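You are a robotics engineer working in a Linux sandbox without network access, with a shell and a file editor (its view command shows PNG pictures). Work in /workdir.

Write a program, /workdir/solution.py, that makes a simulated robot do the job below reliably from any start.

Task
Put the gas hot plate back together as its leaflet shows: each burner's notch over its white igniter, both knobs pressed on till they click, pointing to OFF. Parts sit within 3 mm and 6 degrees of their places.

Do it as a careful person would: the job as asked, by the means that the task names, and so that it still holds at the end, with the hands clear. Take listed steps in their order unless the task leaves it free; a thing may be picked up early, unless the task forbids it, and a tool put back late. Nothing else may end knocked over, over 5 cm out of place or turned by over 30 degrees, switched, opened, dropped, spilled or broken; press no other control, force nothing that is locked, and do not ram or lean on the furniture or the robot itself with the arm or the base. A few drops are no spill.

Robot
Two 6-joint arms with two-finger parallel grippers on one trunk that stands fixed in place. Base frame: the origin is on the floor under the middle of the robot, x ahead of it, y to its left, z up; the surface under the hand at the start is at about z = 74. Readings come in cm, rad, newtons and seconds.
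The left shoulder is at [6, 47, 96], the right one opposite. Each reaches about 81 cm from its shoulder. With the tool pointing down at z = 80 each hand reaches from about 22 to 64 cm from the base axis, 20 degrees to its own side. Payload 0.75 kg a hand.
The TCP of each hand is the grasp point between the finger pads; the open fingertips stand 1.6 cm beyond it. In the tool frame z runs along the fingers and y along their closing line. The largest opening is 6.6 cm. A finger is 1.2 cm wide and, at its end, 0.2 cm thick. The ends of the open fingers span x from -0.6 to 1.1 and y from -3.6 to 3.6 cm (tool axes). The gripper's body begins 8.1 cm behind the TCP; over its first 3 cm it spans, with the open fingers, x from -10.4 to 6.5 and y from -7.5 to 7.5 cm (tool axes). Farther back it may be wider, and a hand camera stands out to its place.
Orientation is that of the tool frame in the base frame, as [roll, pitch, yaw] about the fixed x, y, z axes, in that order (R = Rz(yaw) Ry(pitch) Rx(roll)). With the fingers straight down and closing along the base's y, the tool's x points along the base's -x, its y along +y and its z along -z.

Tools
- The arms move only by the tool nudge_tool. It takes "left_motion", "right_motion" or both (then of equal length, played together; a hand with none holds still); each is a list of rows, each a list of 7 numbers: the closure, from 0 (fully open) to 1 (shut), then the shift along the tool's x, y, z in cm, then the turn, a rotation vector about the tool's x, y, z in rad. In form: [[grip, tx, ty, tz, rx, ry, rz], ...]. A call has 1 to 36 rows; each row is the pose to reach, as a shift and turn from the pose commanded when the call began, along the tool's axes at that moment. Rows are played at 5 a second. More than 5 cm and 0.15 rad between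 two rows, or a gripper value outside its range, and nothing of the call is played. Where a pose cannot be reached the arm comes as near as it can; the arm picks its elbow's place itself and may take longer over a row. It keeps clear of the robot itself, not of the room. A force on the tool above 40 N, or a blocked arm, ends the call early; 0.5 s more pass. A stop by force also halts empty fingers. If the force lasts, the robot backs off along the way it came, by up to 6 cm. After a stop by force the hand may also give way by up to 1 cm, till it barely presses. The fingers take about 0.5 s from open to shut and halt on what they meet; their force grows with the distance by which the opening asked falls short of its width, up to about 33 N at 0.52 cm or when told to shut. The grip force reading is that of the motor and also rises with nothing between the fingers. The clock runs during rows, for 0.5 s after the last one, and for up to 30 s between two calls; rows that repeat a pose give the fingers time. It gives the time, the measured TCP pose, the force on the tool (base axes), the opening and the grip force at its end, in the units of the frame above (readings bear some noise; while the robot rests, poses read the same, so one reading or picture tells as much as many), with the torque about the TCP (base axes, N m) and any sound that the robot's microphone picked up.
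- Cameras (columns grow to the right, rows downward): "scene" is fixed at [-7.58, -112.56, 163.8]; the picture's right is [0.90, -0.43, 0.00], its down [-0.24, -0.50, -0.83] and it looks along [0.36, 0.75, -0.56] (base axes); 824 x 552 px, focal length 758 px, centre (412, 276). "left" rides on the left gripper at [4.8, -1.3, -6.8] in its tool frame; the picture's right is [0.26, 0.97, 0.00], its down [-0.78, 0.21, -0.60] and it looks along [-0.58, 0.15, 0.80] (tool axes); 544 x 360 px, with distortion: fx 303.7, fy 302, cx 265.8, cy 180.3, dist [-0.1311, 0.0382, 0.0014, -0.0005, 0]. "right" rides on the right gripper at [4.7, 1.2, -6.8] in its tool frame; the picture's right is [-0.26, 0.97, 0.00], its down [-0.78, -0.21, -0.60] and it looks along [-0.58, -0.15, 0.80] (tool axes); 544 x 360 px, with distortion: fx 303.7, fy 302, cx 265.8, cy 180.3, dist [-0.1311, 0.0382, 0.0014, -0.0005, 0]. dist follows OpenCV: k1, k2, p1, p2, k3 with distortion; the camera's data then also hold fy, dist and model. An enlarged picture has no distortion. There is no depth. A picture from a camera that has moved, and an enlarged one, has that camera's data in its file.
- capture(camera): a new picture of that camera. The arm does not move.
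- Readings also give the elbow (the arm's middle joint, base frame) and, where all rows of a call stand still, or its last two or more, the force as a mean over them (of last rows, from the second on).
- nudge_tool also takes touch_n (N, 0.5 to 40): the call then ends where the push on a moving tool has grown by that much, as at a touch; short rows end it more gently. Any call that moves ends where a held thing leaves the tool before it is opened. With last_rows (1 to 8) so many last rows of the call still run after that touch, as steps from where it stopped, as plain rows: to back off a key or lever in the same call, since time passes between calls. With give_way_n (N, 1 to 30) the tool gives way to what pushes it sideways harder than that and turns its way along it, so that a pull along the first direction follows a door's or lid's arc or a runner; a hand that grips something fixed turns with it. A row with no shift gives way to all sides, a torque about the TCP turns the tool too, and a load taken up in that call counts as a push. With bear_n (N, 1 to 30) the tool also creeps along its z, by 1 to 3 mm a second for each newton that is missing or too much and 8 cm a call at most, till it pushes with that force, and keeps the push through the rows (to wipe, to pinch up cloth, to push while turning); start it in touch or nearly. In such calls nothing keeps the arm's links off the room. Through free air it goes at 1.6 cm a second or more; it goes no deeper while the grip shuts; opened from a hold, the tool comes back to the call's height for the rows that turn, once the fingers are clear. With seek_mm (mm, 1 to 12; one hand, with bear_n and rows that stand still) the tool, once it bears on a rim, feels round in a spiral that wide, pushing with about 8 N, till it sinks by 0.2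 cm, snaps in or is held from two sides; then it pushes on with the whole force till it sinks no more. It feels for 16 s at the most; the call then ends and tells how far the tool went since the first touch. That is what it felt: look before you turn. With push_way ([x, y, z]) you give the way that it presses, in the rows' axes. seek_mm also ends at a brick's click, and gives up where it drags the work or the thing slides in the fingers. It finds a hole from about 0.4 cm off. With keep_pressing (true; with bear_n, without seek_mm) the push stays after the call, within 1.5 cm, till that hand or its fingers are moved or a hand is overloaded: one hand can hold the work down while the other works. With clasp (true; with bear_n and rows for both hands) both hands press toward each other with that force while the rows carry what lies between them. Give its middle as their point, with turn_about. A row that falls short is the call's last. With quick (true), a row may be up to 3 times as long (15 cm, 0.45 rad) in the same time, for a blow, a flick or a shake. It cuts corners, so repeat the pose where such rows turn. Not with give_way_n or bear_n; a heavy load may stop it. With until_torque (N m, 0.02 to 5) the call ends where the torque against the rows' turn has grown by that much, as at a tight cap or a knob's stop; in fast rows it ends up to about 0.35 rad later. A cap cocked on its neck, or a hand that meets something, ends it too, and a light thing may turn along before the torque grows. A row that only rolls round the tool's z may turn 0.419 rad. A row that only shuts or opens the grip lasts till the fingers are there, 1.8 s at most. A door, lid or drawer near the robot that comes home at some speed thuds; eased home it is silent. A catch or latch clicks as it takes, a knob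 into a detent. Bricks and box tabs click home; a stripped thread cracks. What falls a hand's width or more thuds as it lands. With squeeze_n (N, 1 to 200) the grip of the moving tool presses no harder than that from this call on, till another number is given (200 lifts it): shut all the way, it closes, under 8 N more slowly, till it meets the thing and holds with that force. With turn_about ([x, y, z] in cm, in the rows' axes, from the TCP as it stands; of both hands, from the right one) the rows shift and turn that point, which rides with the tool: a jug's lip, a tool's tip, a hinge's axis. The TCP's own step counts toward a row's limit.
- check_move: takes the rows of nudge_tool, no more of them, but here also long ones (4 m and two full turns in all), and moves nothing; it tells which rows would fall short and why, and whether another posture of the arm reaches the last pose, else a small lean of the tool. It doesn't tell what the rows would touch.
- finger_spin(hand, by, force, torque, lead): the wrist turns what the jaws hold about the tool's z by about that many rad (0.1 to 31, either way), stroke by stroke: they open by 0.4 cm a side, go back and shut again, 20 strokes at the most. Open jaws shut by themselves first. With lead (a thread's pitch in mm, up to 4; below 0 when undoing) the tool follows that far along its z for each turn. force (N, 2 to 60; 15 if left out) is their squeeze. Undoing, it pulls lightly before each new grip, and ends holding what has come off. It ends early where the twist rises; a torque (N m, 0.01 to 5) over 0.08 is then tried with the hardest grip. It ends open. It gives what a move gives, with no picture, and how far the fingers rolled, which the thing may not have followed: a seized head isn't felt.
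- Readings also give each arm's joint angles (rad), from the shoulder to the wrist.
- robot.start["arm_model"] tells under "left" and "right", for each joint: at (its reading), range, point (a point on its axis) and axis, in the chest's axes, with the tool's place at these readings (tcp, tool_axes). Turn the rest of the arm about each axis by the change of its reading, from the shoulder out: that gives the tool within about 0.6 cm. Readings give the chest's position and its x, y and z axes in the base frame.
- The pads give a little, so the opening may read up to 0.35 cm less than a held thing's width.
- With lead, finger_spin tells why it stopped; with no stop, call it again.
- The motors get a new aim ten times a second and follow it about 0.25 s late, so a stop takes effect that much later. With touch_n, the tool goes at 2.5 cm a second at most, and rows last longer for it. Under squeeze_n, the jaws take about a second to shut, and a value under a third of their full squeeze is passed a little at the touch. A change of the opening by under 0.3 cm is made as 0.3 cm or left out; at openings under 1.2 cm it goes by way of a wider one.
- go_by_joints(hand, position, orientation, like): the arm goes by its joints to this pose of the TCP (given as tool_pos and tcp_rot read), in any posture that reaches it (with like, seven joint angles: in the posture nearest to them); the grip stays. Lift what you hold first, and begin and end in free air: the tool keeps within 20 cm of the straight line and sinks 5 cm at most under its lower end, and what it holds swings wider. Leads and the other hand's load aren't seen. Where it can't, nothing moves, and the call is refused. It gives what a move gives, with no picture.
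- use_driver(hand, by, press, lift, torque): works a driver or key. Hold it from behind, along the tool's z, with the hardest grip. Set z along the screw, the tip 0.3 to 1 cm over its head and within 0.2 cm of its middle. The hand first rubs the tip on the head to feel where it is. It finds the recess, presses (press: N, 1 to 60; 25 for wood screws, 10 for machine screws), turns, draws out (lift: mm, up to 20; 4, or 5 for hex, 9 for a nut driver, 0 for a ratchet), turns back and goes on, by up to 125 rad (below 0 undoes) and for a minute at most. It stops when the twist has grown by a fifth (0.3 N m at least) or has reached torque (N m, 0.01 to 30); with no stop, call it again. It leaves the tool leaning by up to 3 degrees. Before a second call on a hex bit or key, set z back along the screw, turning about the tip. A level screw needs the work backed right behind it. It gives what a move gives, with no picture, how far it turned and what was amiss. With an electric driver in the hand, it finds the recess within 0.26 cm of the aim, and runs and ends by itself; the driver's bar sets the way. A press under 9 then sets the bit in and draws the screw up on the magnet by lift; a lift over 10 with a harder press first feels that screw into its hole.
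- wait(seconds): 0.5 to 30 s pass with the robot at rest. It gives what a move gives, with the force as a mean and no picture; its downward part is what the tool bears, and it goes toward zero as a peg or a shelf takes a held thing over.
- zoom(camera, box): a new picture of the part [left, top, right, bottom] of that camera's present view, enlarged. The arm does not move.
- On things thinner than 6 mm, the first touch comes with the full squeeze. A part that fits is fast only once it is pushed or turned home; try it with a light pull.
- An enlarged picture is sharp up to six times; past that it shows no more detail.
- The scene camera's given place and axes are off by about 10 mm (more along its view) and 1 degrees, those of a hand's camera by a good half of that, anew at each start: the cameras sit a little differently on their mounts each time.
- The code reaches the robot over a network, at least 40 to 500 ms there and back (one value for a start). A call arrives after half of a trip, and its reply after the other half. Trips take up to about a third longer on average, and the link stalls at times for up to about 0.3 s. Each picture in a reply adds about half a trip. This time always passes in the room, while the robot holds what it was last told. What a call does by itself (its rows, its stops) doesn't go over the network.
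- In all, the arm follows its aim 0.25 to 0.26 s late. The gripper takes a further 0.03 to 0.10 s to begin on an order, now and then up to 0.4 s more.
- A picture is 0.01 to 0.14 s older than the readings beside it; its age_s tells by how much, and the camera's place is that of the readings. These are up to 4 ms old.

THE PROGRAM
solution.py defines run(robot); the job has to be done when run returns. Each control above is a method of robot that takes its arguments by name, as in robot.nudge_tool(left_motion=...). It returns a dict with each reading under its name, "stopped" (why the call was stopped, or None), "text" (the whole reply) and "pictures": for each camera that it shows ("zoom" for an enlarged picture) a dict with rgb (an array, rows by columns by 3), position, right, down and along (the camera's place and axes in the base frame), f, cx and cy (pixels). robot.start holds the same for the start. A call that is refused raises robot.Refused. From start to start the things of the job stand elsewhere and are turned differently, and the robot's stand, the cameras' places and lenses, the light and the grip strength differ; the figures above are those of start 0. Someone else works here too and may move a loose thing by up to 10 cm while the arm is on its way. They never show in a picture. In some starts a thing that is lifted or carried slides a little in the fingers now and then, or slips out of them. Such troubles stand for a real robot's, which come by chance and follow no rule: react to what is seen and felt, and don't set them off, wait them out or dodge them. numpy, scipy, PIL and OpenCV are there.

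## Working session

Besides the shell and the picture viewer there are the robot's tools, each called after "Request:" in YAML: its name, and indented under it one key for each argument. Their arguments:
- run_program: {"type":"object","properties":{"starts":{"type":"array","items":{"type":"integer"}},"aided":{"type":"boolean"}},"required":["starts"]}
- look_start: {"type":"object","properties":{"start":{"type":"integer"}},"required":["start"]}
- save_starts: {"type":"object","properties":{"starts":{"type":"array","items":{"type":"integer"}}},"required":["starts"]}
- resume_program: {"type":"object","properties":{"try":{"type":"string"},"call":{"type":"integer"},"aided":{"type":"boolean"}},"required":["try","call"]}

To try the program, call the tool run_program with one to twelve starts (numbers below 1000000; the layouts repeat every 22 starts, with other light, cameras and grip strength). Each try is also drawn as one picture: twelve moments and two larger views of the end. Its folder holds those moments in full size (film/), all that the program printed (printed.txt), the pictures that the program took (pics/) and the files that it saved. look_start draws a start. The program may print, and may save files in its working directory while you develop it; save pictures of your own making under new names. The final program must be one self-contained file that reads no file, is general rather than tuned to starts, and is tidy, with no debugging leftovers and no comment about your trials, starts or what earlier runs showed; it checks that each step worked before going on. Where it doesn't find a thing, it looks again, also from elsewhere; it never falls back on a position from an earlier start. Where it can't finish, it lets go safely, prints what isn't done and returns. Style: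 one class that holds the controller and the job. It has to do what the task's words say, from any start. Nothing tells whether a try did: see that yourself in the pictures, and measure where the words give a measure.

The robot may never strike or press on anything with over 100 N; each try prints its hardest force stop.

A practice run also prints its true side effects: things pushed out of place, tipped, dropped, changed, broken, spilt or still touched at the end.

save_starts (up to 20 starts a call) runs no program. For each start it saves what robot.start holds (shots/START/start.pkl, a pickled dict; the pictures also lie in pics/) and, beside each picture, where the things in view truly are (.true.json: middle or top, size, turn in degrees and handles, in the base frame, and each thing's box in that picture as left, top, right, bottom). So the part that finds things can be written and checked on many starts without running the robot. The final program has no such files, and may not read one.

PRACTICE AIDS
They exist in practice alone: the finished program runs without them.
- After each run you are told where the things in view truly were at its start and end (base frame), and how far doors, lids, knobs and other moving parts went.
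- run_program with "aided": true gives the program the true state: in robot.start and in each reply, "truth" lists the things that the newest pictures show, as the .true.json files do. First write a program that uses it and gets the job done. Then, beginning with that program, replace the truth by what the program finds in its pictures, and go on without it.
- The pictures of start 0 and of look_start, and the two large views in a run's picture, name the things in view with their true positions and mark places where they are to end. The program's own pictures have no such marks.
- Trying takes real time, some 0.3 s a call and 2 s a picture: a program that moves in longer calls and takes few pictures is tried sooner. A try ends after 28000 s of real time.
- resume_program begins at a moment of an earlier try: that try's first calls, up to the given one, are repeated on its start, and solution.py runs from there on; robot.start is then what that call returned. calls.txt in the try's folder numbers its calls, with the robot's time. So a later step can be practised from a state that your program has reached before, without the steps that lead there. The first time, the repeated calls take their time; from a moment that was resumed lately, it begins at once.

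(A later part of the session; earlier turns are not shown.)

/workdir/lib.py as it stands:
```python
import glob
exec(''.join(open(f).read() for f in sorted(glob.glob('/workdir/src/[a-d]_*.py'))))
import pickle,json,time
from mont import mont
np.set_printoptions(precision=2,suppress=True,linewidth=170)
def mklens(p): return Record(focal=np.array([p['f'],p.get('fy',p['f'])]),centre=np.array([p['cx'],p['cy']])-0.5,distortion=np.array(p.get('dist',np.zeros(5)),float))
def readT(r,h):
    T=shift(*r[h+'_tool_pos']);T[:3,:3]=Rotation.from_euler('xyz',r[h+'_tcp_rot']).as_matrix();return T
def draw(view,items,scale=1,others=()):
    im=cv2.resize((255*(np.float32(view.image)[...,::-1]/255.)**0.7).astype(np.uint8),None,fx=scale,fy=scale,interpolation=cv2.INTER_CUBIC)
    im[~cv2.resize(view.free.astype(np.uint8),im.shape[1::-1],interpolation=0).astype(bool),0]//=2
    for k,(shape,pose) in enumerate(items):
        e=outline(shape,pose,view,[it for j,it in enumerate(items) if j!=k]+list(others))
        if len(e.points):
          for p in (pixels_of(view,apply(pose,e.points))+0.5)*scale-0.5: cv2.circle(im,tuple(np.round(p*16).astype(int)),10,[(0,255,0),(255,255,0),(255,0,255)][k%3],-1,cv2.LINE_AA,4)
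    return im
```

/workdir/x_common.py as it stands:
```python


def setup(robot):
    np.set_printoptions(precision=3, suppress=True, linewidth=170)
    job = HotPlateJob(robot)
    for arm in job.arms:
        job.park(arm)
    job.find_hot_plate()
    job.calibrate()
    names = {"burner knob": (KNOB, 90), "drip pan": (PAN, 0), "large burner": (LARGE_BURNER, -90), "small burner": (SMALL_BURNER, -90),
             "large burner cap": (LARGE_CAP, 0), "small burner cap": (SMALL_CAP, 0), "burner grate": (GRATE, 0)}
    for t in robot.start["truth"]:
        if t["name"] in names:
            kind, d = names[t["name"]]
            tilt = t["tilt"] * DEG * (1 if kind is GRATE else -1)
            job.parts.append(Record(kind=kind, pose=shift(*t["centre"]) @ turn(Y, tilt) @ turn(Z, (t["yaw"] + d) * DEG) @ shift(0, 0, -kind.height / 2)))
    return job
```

```bash
cd /workdir; cat $(ls -d runs/*_start5 | tail -1)/printed.txt  $(ls -d runs/*_start0 | tail -1)/printed.txt
```

```text
(33, 4, 90) [ 1.02  0.64  1.15 -0.03  1.42 -0.37] [ 1  1  1 -1 -1  1]
a8     [-0.17  0.26  0.14  0.17 -0.02 -0.42] sd [0.05 0.13 0.21 0.12 0.14 0.11] mm [0.3  0.43 0.47] drift [0.23 0.52 0.63]
a8h    [-0.11  0.23  0.17  0.1  -0.06 -0.32] sd [0.04 0.13 0.21 0.11 0.17 0.08] mm [0.3  0.22 0.24] drift [0.43 0.48 0.42]
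a3h    [-0.13  0.29  0.08  0.08 -0.02 -0.32] sd [0.09 0.09 0.15 0.1  0.13 0.13] mm [0.57 0.36 0.64] drift [0.61 0.39 0.55]
a1h    [-0.22  0.11  0.28  0.22 -0.01 -0.33] sd [0.1  0.27 0.42 0.07 0.26 0.13] mm [0.79 0.92 0.82] drift [0.66 0.95 1.04]
b8     [-0.14  0.4   0.09  0.08 -0.1  -0.13] sd [0.05 0.14 0.23 0.1  0.17 0.18] mm [0.37 0.49 0.98] drift [0.5  0.42 1.26]
b16    [-0.19  0.36  0.17  0.18 -0.13 -0.12] sd [0.09 0.15 0.22 0.06 0.15 0.13] mm [0.65 0.45 0.67] drift [0.69 0.65 1.05]
bease  [-0.14  0.46  0.16  0.11 -0.15 -0.06] sd [0.06 0.14 0.19 0.12 0.14 0.11] mm [0.33 0.37 1.22] drift [0.54 0.68 1.65]
a18    [-0.13  0.4   0.31  0.15 -0.32 -0.29] sd [0.04 0.1  0.13 0.08 0.12 0.19] mm [0.26 0.5  0.98] drift [0.53 0.75 1.56]
rising [ 0.29  2.82  0.75 -0.32 -0.14  0.55]
(58, 4, 90) [0.62 0.92 0.74 0.27 0.97 2.62] [ 1  1  1  1 -1 -1]
a8     [-0.09  0.48  0.5  -0.23 -0.19  0.08] sd [0.05 0.2  0.28 0.15 0.25 0.22] mm [0.5  0.62 1.39] drift [0.39 0.87 1.99]
a8h    [-0.01  0.55  0.48 -0.28 -0.25  0.2 ] sd [0.05 0.21 0.34 0.11 0.27 0.17] mm [0.54 0.43 0.89] drift [0.86 0.83 2.17]
a3h    [-0.03  0.59  0.18 -0.24 -0.1   0.16] sd [0.1  0.29 0.51 0.2  0.28 0.22] mm [0.69 0.89 0.96] drift [0.34 0.54 0.9 ]
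a1h    [-0.02  0.65 -0.19 -0.24  0.24  0.15] sd [0.09 0.25 0.49 0.09 0.29 0.08] mm [0.87 0.79 0.99] drift [0.52 0.6  1.2 ]
b8     [-0.05  0.6   0.17 -0.33  0.07  0.2 ] sd [0.09 0.33 0.52 0.13 0.27 0.22] mm [0.94 0.63 0.92] drift [0.51 0.67 1.52]
b16    [-0.07  0.66  0.29 -0.12 -0.18  0.02] sd [0.05 0.18 0.32 0.23 0.23 0.31] mm [0.39 0.54 1.66] drift [0.49 0.76 2.2 ]
bease  [-0.08  0.6   0.34 -0.19 -0.17  0.14] sd [0.05 0.14 0.31 0.15 0.24 0.15] mm [0.38 0.33 0.9 ] drift [0.57 0.63 1.73]
a18    [-0.1   0.65  0.42 -0.03 -0.32 -0.23] sd [0.04 0.16 0.21 0.09 0.12 0.07] mm [0.29 0.45 1.21] drift [0.59 0.55 2.06]
rising [ 0.08  3.63 -0.11 -0.02  0.54 -0.  ]
(50, -8, 90) [ 0.79  0.78  0.93 -0.19  1.26 -2.31] [ 1  1  1 -1 -1  1]
a8     [-0.17  0.37  0.07  0.1   0.07 -0.02] sd [0.08 0.14 0.26 0.16 0.21 0.15] mm [0.34 0.37 0.49] drift [1.13 0.42 1.05]
a8h    [-0.22  0.39  0.28  0.27 -0.07 -0.15] sd [0.04 0.25 0.45 0.06 0.36 0.13] mm [0.4  0.31 0.9 ] drift [0.6  0.76 1.24]
a3h    [-0.19  0.37  0.15  0.25 -0.04 -0.11] sd [0.08 0.27 0.55 0.1  0.42 0.19] mm [0.79 0.45 0.9 ] drift [0.65 0.35 1.3 ]
a1h    [-0.23  0.25  0.39  0.33 -0.11 -0.22] sd [0.06 0.26 0.53 0.13 0.36 0.16] mm [0.67 0.82 1.24] drift [0.82 0.83 1.28]
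b8     [-0.18  0.11  0.69  0.18 -0.4  -0.1 ] sd [0.06 0.16 0.35 0.1  0.29 0.1 ] mm [0.37 0.42 0.45] drift [0.48 0.58 1.26]
b16    [-0.2   0.25  0.56  0.28 -0.38 -0.11] sd [0.03 0.1  0.06 0.06 0.11 0.12] mm [0.18 0.36 0.71] drift [0.47 0.42 0.61]
bease  [-0.17  0.31  0.65  0.23 -0.44  0.03] sd [0.06 0.09 0.25 0.1  0.2  0.08] mm [0.47 0.43 0.79] drift [0.46 0.3  0.87]
a18    [-0.19  0.38  0.72  0.19 -0.53  0.06] sd [0.07 0.19 0.22 0.11 0.14 0.17] mm [0.36 0.58 1.17] drift [0.37 0.95 1.4 ]
rising [ 0.27  2.6   1.12 -0.07 -0.47  0.49]
(33, 4, 90) [ 1.02  0.64  1.15 -0.03  1.42 -0.37] [ 1  1  1 -1 -1  1]
a8     [-0.17  0.15  0.19  0.17 -0.02 -0.34] sd [0.06 0.16 0.26 0.09 0.14 0.1 ] mm [0.39 0.66 0.32] drift [0.48 0.63 1.12]
a8h    [-0.18  0.2   0.12  0.16  0.08 -0.19] sd [0.03 0.15 0.18 0.07 0.14 0.11] mm [0.4  0.21 0.48] drift [0.46 0.61 1.09]
a3h    [-0.13  0.3  -0.05  0.12  0.22 -0.19] sd [0.13 0.13 0.22 0.12 0.19 0.15] mm [0.86 0.85 0.68] drift [0.73 0.57 1.34]
a1h    [-0.2   0.17  0.38  0.21 -0.16 -0.19] sd [0.08 0.3  0.58 0.07 0.37 0.25] mm [0.96 0.9  0.69] drift [0.73 0.73 0.81]
b8     [-0.09  0.2   0.3   0.11 -0.08 -0.14] sd [0.06 0.13 0.27 0.11 0.17 0.05] mm [0.28 0.66 0.44] drift [0.35 0.47 0.69]
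b16    [-0.13  0.27  0.32  0.07 -0.17 -0.02] sd [0.09 0.17 0.18 0.13 0.16 0.14] mm [0.42 0.47 0.87] drift [0.28 0.73 1.24]
bease  [-0.14  0.35  0.35  0.14 -0.23 -0.12] sd [0.09 0.08 0.16 0.17 0.09 0.15] mm [0.46 0.59 1.19] drift [0.61 0.53 1.17]
a18    [-0.16  0.34  0.31  0.16 -0.22 -0.2 ] sd [0.06 0.09 0.08 0.09 0.08 0.11] mm [0.43 0.26 0.73] drift [0.48 0.53 1.13]
rising [ 0.1   2.54  1.08 -0.18 -0.47  0.35]
(58, 4, 90) [0.62 0.92 0.74 0.27 0.97 2.62] [ 1  1  1  1 -1 -1]
a8     [-0.01  0.39  0.7  -0.29 -0.31  0.37] sd [0.1  0.19 0.29 0.15 0.23 0.15] mm [0.41 0.74 1.93] drift [0.53 0.94 1.62]
a8h    [-0.08  0.39  0.8  -0.2  -0.39  0.08] sd [0.07 0.07 0.16 0.13 0.12 0.27] mm [0.42 0.6  1.28] drift [0.49 0.6  2.26]
a3h    [-0.14  0.7  -0.11 -0.2   0.16  0.18] sd [0.08 0.16 0.27 0.12 0.21 0.19] mm [0.65 0.35 1.81] drift [1.15 0.47 1.7 ]
a1h    [-0.07  0.56  0.21 -0.34  0.05  0.17] sd [0.09 0.31 0.73 0.14 0.39 0.16] mm [1.29 0.87 1.98] drift [1.12 0.9  2.26]
b8     [-0.13  0.43  0.58 -0.12 -0.24  0.13] sd [0.05 0.33 0.46 0.15 0.28 0.16] mm [0.49 0.29 1.61] drift [0.43 0.65 1.54]
b16    [-0.09  0.52  0.48 -0.13 -0.18  0.14] sd [0.1  0.11 0.26 0.14 0.16 0.14] mm [0.72 0.53 1.3 ] drift [0.53 0.49 2.06]
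bease  [-0.1   0.66  0.37 -0.26 -0.13  0.24] sd [0.06 0.18 0.39 0.18 0.32 0.23] mm [0.31 0.53 1.31] drift [0.28 0.71 2.37]
a18    [-0.12  0.77  0.2  -0.14 -0.02  0.02] sd [0.07 0.22 0.25 0.18 0.22 0.21] mm [0.6  0.45 1.53] drift [0.57 0.78 2.78]
rising [ 0.09  3.29  0.24  0.04  0.15 -0.22]
(50, -8, 90) [ 0.79  0.78  0.93 -0.19  1.26 -2.31] [ 1  1  1 -1 -1  1]
a8     [-0.29  0.4   0.27  0.26 -0.08 -0.11] sd [0.03 0.16 0.31 0.13 0.25 0.12] mm [0.43 0.55 0.86] drift [0.53 0.87 1.78]
a8h    [-0.24  0.37  0.25  0.21 -0.1  -0.08] sd [0.03 0.18 0.28 0.05 0.24 0.14] mm [0.33 0.27 0.55] drift [0.5  0.7  0.85]
a3h    [-0.2   0.33  0.31  0.17 -0.2  -0.04] sd [0.09 0.13 0.24 0.1  0.15 0.18] mm [0.61 0.53 0.62] drift [0.89 0.52 1.17]
a1h    [-0.25  0.5   0.04  0.3  -0.04 -0.3 ] sd [0.07 0.2  0.37 0.15 0.27 0.13] mm [0.32 0.72 0.97] drift [0.63 0.69 1.26]
b8     [-0.22  0.28  0.46  0.2  -0.29 -0.11] sd [0.05 0.14 0.26 0.08 0.21 0.1 ] mm [0.4  0.42 0.68] drift [0.32 0.54 0.62]
b16    [-0.22  0.29  0.69  0.12 -0.49 -0.02] sd [0.03 0.11 0.16 0.11 0.11 0.13] mm [0.45 0.38 1.16] drift [0.64 0.71 1.7 ]
bease  [-0.2   0.34  0.61  0.1  -0.4   0.02] sd [0.03 0.2  0.24 0.08 0.23 0.11] mm [0.47 0.38 1.17] drift [0.72 0.72 1.58]
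a18    [-0.2   0.34  0.74  0.07 -0.49  0.09] sd [0.03 0.13 0.17 0.12 0.09 0.11] mm [0.59 0.42 1.22] drift [0.44 0.83 1.86]
rising [-0.01  2.85  1.25  0.14 -0.72 -0.05]
```

```bash
cd /workdir && ls && wc -l src/*.py x_common.py x1.py x2.py lib.py && cat src/a_geometry.py src/b_shapes.py
```

```text
ba.py
e1.py
e2.py
e3.py
fing0.py
geo0.py
geo1.py
geo2.py
geo3.py
geo4.py
geo5.py
geo6.py
geo7.py
geo8.py
kin0.py
kin1.py
lib.py
models.py
mont.py
parts.py
pics
runs
shots
solution.py
src
start0
summ.py
t1.py
v
vis0.py
x1.py
x2.py
x_common.py
xlib.py
xlook.py
  151 src/a_geometry.py
  181 src/b_shapes.py
  208 src/c_vision.py
   76 src/d_maps.py
  435 src/e_job.py
   17 x_common.py
   29 x1.py
   25 x2.py
   16 lib.py
 1138 total
"""Puts the gas hot plate together: knobs, drip pans, burners, caps and grates.

Lengths are in cm and angles in rad; poses are 4 x 4 matrices. Things are measured by fitting
the outlines of simple solid models to the pictures of the hand cameras.
"""
from types import SimpleNamespace as Record

import cv2
import numpy as np
from numpy.linalg import inv, norm
from scipy.ndimage import gaussian_filter1d, maximum_filter1d
from scipy.optimize import least_squares
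from scipy.spatial.transform import Rotation

X, Y, Z = range(3)
DEG = np.pi / 180


# ---------------------------------------------------------------- poses

def turn(axis, angle):
    """Rotation(s) about a coordinate axis."""
    angle = np.asarray(angle, float)
    i, j = (axis + 1) % 3, (axis + 2) % 3
    pose = np.zeros(angle.shape + (4, 4))
    pose[..., axis, axis] = pose[..., 3, 3] = 1
    pose[..., i, i] = pose[..., j, j] = np.cos(angle)
    pose[..., j, i], pose[..., i, j] = np.sin(angle), -np.sin(angle)
    return pose


def shift(x, y, z):
    """Translation(s)."""
    offset = np.stack(np.broadcast_arrays(x, y, z), -1)
    pose = np.tile(np.eye(4), offset.shape[:-1] + (1, 1))
    pose[..., :3, 3] = offset
    return pose


def from_vector(vector):
    """Pose from a translation followed by a rotation vector."""
    pose = shift(*vector[:3])
    pose[:3, :3] = Rotation.from_rotvec(vector[3:]).as_matrix()
    return pose


def to_vector(pose):
    return np.concatenate([pose[..., :3, 3], Rotation.from_matrix(pose[..., :3, :3]).as_rotvec()], -1)


def apply(pose, points):
    return points @ np.swapaxes(pose[..., :3, :3], -1, -2) + pose[..., None, :3, 3]


def unit(vectors):
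    return vectors / (norm(vectors, axis=-1, keepdims=True) + 1e-12)


def tilt_of(pose):
    return np.arccos(np.clip(pose[2, 2], -1, 1))


def yaw_of(pose):
    return np.arctan2(pose[1, 0] - pose[0, 1], pose[0, 0] + pose[1, 1])


def grid(*axes):
    """All combinations of the given values, as one flat array for each axis."""
    return [a.ravel() for a in np.meshgrid(*axes, indexing="ij")]


def ring(radius, z, count):
    angle = (np.arange(count) + 0.5) * 2 * np.pi / count
    return np.c_[radius * np.cos(angle), radius * np.sin(angle), np.full(count, z)]


# ---------------------------------------------------------------- the robot's build

LEFT, RIGHT = -1, 1
UPPER_ARM, ELBOW_SET, FOREARM, HAND = np.hypot(30, 6), np.arctan2(6, 30), 30.0, 20.0
JOINT_LOW = np.array([-3.054, -1.815, ELBOW_SET, -3.054, 0.0, -3.054])
JOINT_HIGH = np.array([3.054, 1.221, 2.6, 3.054, 2.199, 3.054])
FULL_OPENING = 6.59
PAD_X, TIP_Z = 0.4, 1.6
DEAD_BAND = DEG * np.array([0.17, 0.75, 0.5, 0.25, 0.3, 0.3])
MOUNT = {LEFT: from_vector([4.77, -1.27, -6.83, -0.544, -0.419, 1.265]),
         RIGHT: from_vector([4.77, 1.27, -6.83, -0.449, -0.582, 1.760])}


def shoulder(side):
    return np.array([6.0, -47.0 * side, 96.0])


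def forward(side, joints):
    """Tool pose(s) for the six joint angles."""
    waist, lift, elbow, roll, pitch, spin = np.moveaxis(joints, -1, 0)
    return (shift(*shoulder(side)) @ turn(Z, side * waist) @ turn(Y, lift) @ shift(6, 0, 30)
            @ turn(Y, elbow) @ shift(0, 0, FOREARM)
            @ turn(Z, side * roll) @ turn(Y, pitch) @ turn(Z, side * spin) @ shift(0, 0, HAND))


def inverse(side, pose):
    """Joint angles for tool pose(s); out of reach, the elbow comes out straight."""
    wrist = pose[..., :3, 3] - HAND * pose[..., :3, 2] - shoulder(side)
    span = np.clip(norm(wrist, axis=-1), 5, UPPER_ARM + FOREARM - 1e-9)
    bend = np.pi - np.arccos((UPPER_ARM ** 2 + FOREARM ** 2 - span ** 2) / (2 * UPPER_ARM * FOREARM))
    waist = np.arctan2(wrist[..., 1], wrist[..., 0])
    lift = (np.arctan2(norm(wrist[..., :2], axis=-1), wrist[..., 2]) - ELBOW_SET
            - np.arctan2(FOREARM * np.sin(bend), UPPER_ARM + FOREARM * np.cos(bend)))
    rest = turn(Y, -(lift + bend + ELBOW_SET)) @ turn(Z, -waist) @ pose
    return np.stack([side * waist, lift, bend + ELBOW_SET,
                     side * np.arctan2(rest[..., 1, 2], rest[..., 0, 2]),
                     np.arccos(np.clip(rest[..., 2, 2], -1, 1)),
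                     side * np.arctan2(rest[..., 2, 1], -rest[..., 2, 0])], -1)


def strain(joints):
    """Cost of a posture: it grows near the joints' limits and is infinite too close to them."""
    room = np.minimum(joints - JOINT_LOW, JOINT_HIGH - joints) - [0.1, 0.1, 0.2, 0.1, 0.25, 0.07]
    cost = (np.exp(-np.abs(room) / [0.1, 0.1, 0.25, 0.1, 0.15, 0.06]) * [1, 1, 4, 1, 2, 1]).sum(-1)
    return np.where((room > 0).all(-1), cost, np.inf)


def hand_pose(heading, lean):
    """Fingers down and leaning toward the heading, which is also the camera's side."""
    return turn(Z, heading) @ turn(Y, -np.asarray(lean)) @ turn(X, np.pi)


def finger_points(opening, sign, lengths):
    """Points on the four long edges of a finger, at these lengths behind its tip."""
    return np.array([[x + widening * back, sign * (opening / 2 + y + slope * back), 1.44 - back]
                     for back in lengths
                     for x, widening in ((0.913, 0.198), (-0.084, -0.353))
                     for y, slope in ((0.0, 0.096), (0.163, 0.442))])


def hand_hull(side, opening):
    """Points on the hand (tool frame) and the room to keep under each."""
    tips = [finger_points(opening, sign, [1.44 - TIP_Z, 0.7]) for sign in (1, -1)]
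    body = [finger_points(opening, sign, [1.6, 2.6, 3.6, 4.6]) for sign in (1, -1)]
    body += [np.c_[tuple(grid(*block))] for block in (
        ([-2.5, 0, 2.6], np.outer([1, -1], opening / 2 + np.array([1, 2.5, 4])), [-3.5, -6]),
        ([-2.5, 2.5], np.linspace(-7.5, 7.5, 7), [-8.1]),
        ([3.5, 6.5], 1.3 * side + np.array([-2, 0, 2]), [-5.8, -9]),
        ([-5, -7.5], [-2.3, 0, 2.3], [-8.1]),
        ([-10.4], [-2.3, 0, 2.3], [-9.4]),
        ([-11.2], [-2.3, 0, 2.3], [-11.7]))]
    tips, body = np.vstack(tips), np.vstack(body)
    return np.vstack([tips, body]), np.r_[np.full(len(tips), 0.05), np.full(len(body), 0.6)]


# ---------------------------------------------------------------- solid models

GROUND, RED, BLACK, STEEL, BRASS, WHITE, MIRROR = range(7)


def contrast_table():
    """For two materials, the mix of red, green and blue in which the first is the brighter."""
    table = np.zeros((7, 7, 3))
    for first, second, mix in (
            (RED, GROUND, (0.8, -1.3, 0)), (RED, BLACK, (1, -0.4, 0)), (RED, STEEL, (0.6, -0.7, -0.5)),
            (RED, WHITE, (0, -0.5, -0.5)), (RED, BRASS, (0.5, -1.5, 1)),
            (BLACK, GROUND, (-0.4, -0.4, -0.2)), (BLACK, STEEL, (-0.4, -0.4, -0.2)),
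            (BLACK, BRASS, (-0.8, -0.4, 0)), (BLACK, WHITE, (-0.3, -0.3, -0.3)),
            (BRASS, GROUND, (0.3, 0.3, -1.3)), (BRASS, STEEL, (0.5, 0.2, -1)),
            (STEEL, GROUND, (-1, 0, 1.4)), (STEEL, MIRROR, (-1, 0, 1.4))):
        table[first, second], table[second, first] = mix, np.negative(mix)
    return table


CONTRAST = contrast_table()


def tube(inner, outer, low, high, material, at=(0, 0), wall=None, rounding=0.0):
    return (*at, inner, outer - rounding, low + rounding, high - rounding,
            material, material if wall is None else wall, rounding)


def block(xs, ys, zs, material, rounding=0.0):
    limits = np.sort([xs, ys, zs]) + [rounding, -rounding]
    return (*limits.ravel(), material, rounding)


def solid(tubes=(), blocks=(), step=0.2):
    """A model of upright tubes and blocks, with points along its edges."""
    tubes, blocks = np.reshape(tubes, (-1, 9)), np.reshape(blocks, (-1, 8))
    edges = []
    for x, y, inner, outer, low, high, _, _, rounding in tubes:
        for radius, z in zip(*grid([r for r in (inner, outer) if r], [low, high] if high - low > 0.05 else [high])):
            points = ring(radius, z, int(np.clip(6.3 * radius / step, 12, 110)))
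            edges.append(np.c_[points + [x, y, 0], unit(np.cross([0, 0, 1], points)), np.full(len(points), rounding)])
    for *limits, _, rounding in blocks:
        limits = np.reshape(limits, (3, 2))
        flat = limits[Z, 1] - limits[Z, 0] < 0.05
        for axis in (X, Y) if flat else (X, Y, Z):
            values = [limits[X], limits[Y], limits[Z, 1:] if flat else limits[Z]]
            count = int(np.clip((limits[axis, 1] - limits[axis, 0]) / step, 1, 40))
            values[axis] = np.linspace(*limits[axis], 2 * count + 1)[1::2]
            points = np.c_[tuple(grid(*values))]
            edges.append(np.c_[points, np.tile([*np.eye(3)[axis], rounding], (len(points), 1))])
    return Record(tubes=tubes, blocks=blocks, edges=np.vstack(edges))


def cast(shape, eye, rays):
    """How far along each ray from the eye the shape is met, and its material there."""
    rays = np.where(np.abs(rays) < 1e-9, 1e-9, rays)
    dx, dy, dz = rays.T[..., None]
    x, y, inner, outer, low, high, material, wall, _ = shape.tubes.T
    x, y, flat = x - eye[X], y - eye[Y], dx * dx + dy * dy
    middle, aside = (dx * x + dy * y) / flat, (dx * y - dy * x) ** 2 / flat
    outside, bore = (np.sqrt(np.maximum(r * r - aside, 0) / flat) for r in (outer, inner))
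    first, last = np.sort([(low - eye[Z]) / dz, (high - eye[Z]) / dz], axis=0)
    near = np.maximum(first, middle - outside)
    materials = np.where(near > first, wall, material)
    in_bore = np.abs(near - middle) < bore
    near, materials = np.where(in_bore, middle + bore, near), np.where(in_bore, material, materials)
    depths = np.where((near < np.minimum(last, middle + outside)) & (near > 0), near, np.inf)

    near, far = 0, np.inf
    for axis in (X, Y, Z):
        a, b = (shape.blocks[:, 2 * axis + k] - eye[axis] for k in (0, 1))
        a, b = a / rays[:, axis, None], b / rays[:, axis, None]
        near, far = np.maximum(near, np.minimum(a, b)), np.minimum(far, np.maximum(a, b))
    depths = np.hstack([depths, np.where(near < far, near, np.inf)])
    materials = np.hstack([materials, np.broadcast_to(shape.blocks[:, 6], near.shape)])
    nearest = np.arange(len(rays)), depths.argmin(1)
    return depths[nearest], np.where(np.isfinite(depths[nearest]), materials[nearest], GROUND).astype(int)


# The plate's frame lies in the middle of its top, x from the knobs toward the burners.
PLATE_HEIGHT = 5.8
BURNER_X, KNOB_X, SEAT_Y, FOOT = 2.8, -8.3, 9.5, 6.6
LETTER_STROKES = (
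    (-0.50, 0.60, 3.57, 3.85), (-0.50, 0.60, 2.88, 3.16), (-0.06, 0.19, 2.98, 3.72), (-0.50, 0.60, 2.45, 2.73),
    (-0.38, 0.48, -2.57, -2.33), (-0.38, -0.17, -2.99, -2.38),
    (2.56, 3.48, 0.01, 0.25), (3.28, 3.48, -0.46, 0.12), (2.88, 3.09, -0.44, 0.12),
    (2.56, 3.48, -0.78, -0.54), (3.28, 3.48, -1.25, -0.68), (2.88, 3.09, -1.23, -0.68))


def plate_shape():
    tubes, blocks = [], [block((-10.97, 10.97), (-18.97, 18.97), (-4.5, 0), RED, 0.91)]
    for y, peg, igniter in ((SEAT_Y, 1.0, 2.35), (-SEAT_Y, 0.71, 1.75)):
        tubes += [tube(0, 0.79, 0, 0.445, BLACK, (BURNER_X + i, y + j))
                  for i in (FOOT, -FOOT) for j in (FOOT, -FOOT)]
        tubes += [tube(0, 2.865, 0.29, 0.59, STEEL, (BURNER_X, y)),
                  tube(0, 2.95, 0, 0.25, STEEL, (BURNER_X, y)),
                  tube(0, peg, 0.3, 1.55, BRASS, (BURNER_X, y), rounding=0.2),
                  tube(0, 0.2, 0.4, 2.1, WHITE, (BURNER_X - igniter, y), rounding=0.08),
                  tube(0, 0.7, 0.03, 0.05, STEEL, (KNOB_X, y)),
                  tube(0, 0.28, 0, 1.2, BRASS, (KNOB_X, y), rounding=0.08),
                  tube(0.25, 0.485, 0, 0.02, WHITE, (KNOB_X + 3.02, y + 0.815)),
                  tube(0.23, 0.455, 0, 0.02, WHITE, (KNOB_X + 0.05, y - 3.465))]
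        blocks += [block((KNOB_X + x0, KNOB_X + x1), (y + y0, y + y1), (0, 0.02), WHITE)
                   for x0, x1, y0, y1 in LETTER_STROKES]
    return solid(tubes, blocks, 0.25)


PLATE = plate_shape()


# A part's frame lies in the middle of its underside, x toward a knob's mark or a burner's notch.
def grasp_set(points, headings, width, opening, cost=0.0):
    """Tool poses in a part's frame, at every lean, with the fingertips' lowest corner at the points."""
    index, lean = grid(np.arange(len(headings)), DEG * np.arange(-20, 47, 3))
    points = np.broadcast_to(points, (len(headings), 4))[index]
    rise = points[:, 3] - points[:, 2] - 0.55 * np.abs(np.sin(lean))
    hands = (shift(points[:, 0], points[:, 1], points[:, 3]) @ hand_pose(np.asarray(headings)[index], lean)
             @ shift(-PAD_X, 0, rise / np.cos(lean) - TIP_Z))
    costs = np.broadcast_to(cost, len(headings))[index] + ((lean - 10 * DEG) / (28 * DEG)) ** 2
    return Record(hands=hands, costs=costs, width=width, opening=min(opening, FULL_OPENING))


AROUND = DEG * np.arange(0, 360, 5)


def knob_kind():
    shape = solid([tube(0, 1.7, 0, 1.2, BLACK)],
                  [block((-1.65, 1.65), (-0.6, 0.6), (1.2, 2.7), BLACK, 0.3),
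                   block((0.29, 1.47), (-0.14, 0.14), (2.69, 2.71), WHITE)], 0.12)
    return Record(name="knob", shape=shape, radius=1.7, height=2.7, turns=1, material=BLACK,
                  seat=shift(KNOB_X, 0, 0.1), entry=1.1,
                  grasps=grasp_set([0, 0, 1.4, 2.1], [0, np.pi], 1.2, 3.0))


def pan_kind():
    shape = solid([tube(5.85, 6.0, 0.2, 1.48, STEEL, wall=MIRROR), tube(3.12, 5.9, 0.1, 0.2, STEEL, wall=MIRROR)])
    around = np.repeat(AROUND[::2], 2)
    points = np.c_[5.8 * np.cos(around), 5.8 * np.sin(around), np.tile([0.4, 1.0], (len(around), 1))]
    headings = around + np.resize([np.pi / 2, -np.pi / 2], len(around))
    return Record(name="drip pan", shape=shape, radius=6.0, height=1.5, turns=36, material=STEEL,
                  seat=shift(BURNER_X, 0, 0), entry=2.1, grasps=grasp_set(points, headings, 0.2, 2.0))


def burner_kind(name, radius, bore):
    shape = solid([tube(bore, radius, 0.06, 1.25, BRASS), tube(radius - 0.9, radius - 0.05, 1.25, 1.98, BRASS)],
                  step=0.15)
    beside_notch = AROUND[np.abs(np.cos(AROUND)) > np.sin(1.15 / radius)]
    return Record(name=name, shape=shape, radius=radius, height=2.0, turns=1, material=BRASS,
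                  seat=shift(BURNER_X, 0, 0.6) @ turn(Z, np.pi), entry=1.5,
                  grasps=grasp_set([0, 0, 0.4, 1.2], beside_notch, 2 * radius, 2 * radius + 1.6))


def cap_kind(name, radius):
    shape = solid([tube(0, radius, 0.5, 1.02, BLACK, rounding=0.08), tube(0, radius - 1.2, 0, 0.5, BLACK)], step=0.15)
    return Record(name=name, shape=shape, radius=radius, height=1.2, turns=72, material=BLACK,
                  seat=shift(BURNER_X, 0, 2.1), entry=0.5,
                  grasps=grasp_set([0, 0, 0.2, 0.8], AROUND, 2 * radius, 2 * radius + 1.6))


def grate_kind():
    tubes = [tube(0, 0.35, 0, 2.1, BLACK, (i, j), rounding=0.15) for i in (FOOT, -FOOT) for j in (FOOT, -FOOT)]
    blocks = []
    for sign in (1, -1):
        for across, along, zs in (((6.2, 7), (-7, 7), (1.97, 2.97)), ((3.4, 7), (-0.35, 0.35), (2.97, 4.17))):
            across = sign * np.array(across)
            blocks += [block(across, along, zs, BLACK, 0.15), block(along, across, zs, BLACK, 0.15)]
    quarter, back = grid(np.arange(4) * np.pi / 2, [0, np.pi])
    points = np.c_[4.4 * np.cos(quarter), 4.4 * np.sin(quarter), np.tile([2.4, 3.55], (8, 1))]
    return Record(name="grate", shape=solid(tubes, blocks, 0.35), radius=9.9, height=4.2, turns=4, material=BLACK,
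                  seat=shift(BURNER_X, 0, 0), entry=0.45, grasps=grasp_set(points, quarter + back, 0.7, 2.6))


KNOB, PAN, GRATE = knob_kind(), pan_kind(), grate_kind()
LARGE_BURNER, SMALL_BURNER = burner_kind("large burner", 2.75, 1.125), burner_kind("small burner", 2.15, 0.83)
LARGE_CAP, SMALL_CAP = cap_kind("large cap", 2.9), cap_kind("small cap", 2.3)

# The leaflet's steps in their order, each with the y of its seat on the plate.
STEPS = ((KNOB, SEAT_Y), (KNOB, -SEAT_Y), (PAN, SEAT_Y), (PAN, -SEAT_Y),
         (LARGE_BURNER, SEAT_Y), (SMALL_BURNER, -SEAT_Y), (LARGE_CAP, SEAT_Y), (SMALL_CAP, -SEAT_Y),
         (GRATE, SEAT_Y), (GRATE, -SEAT_Y))
```

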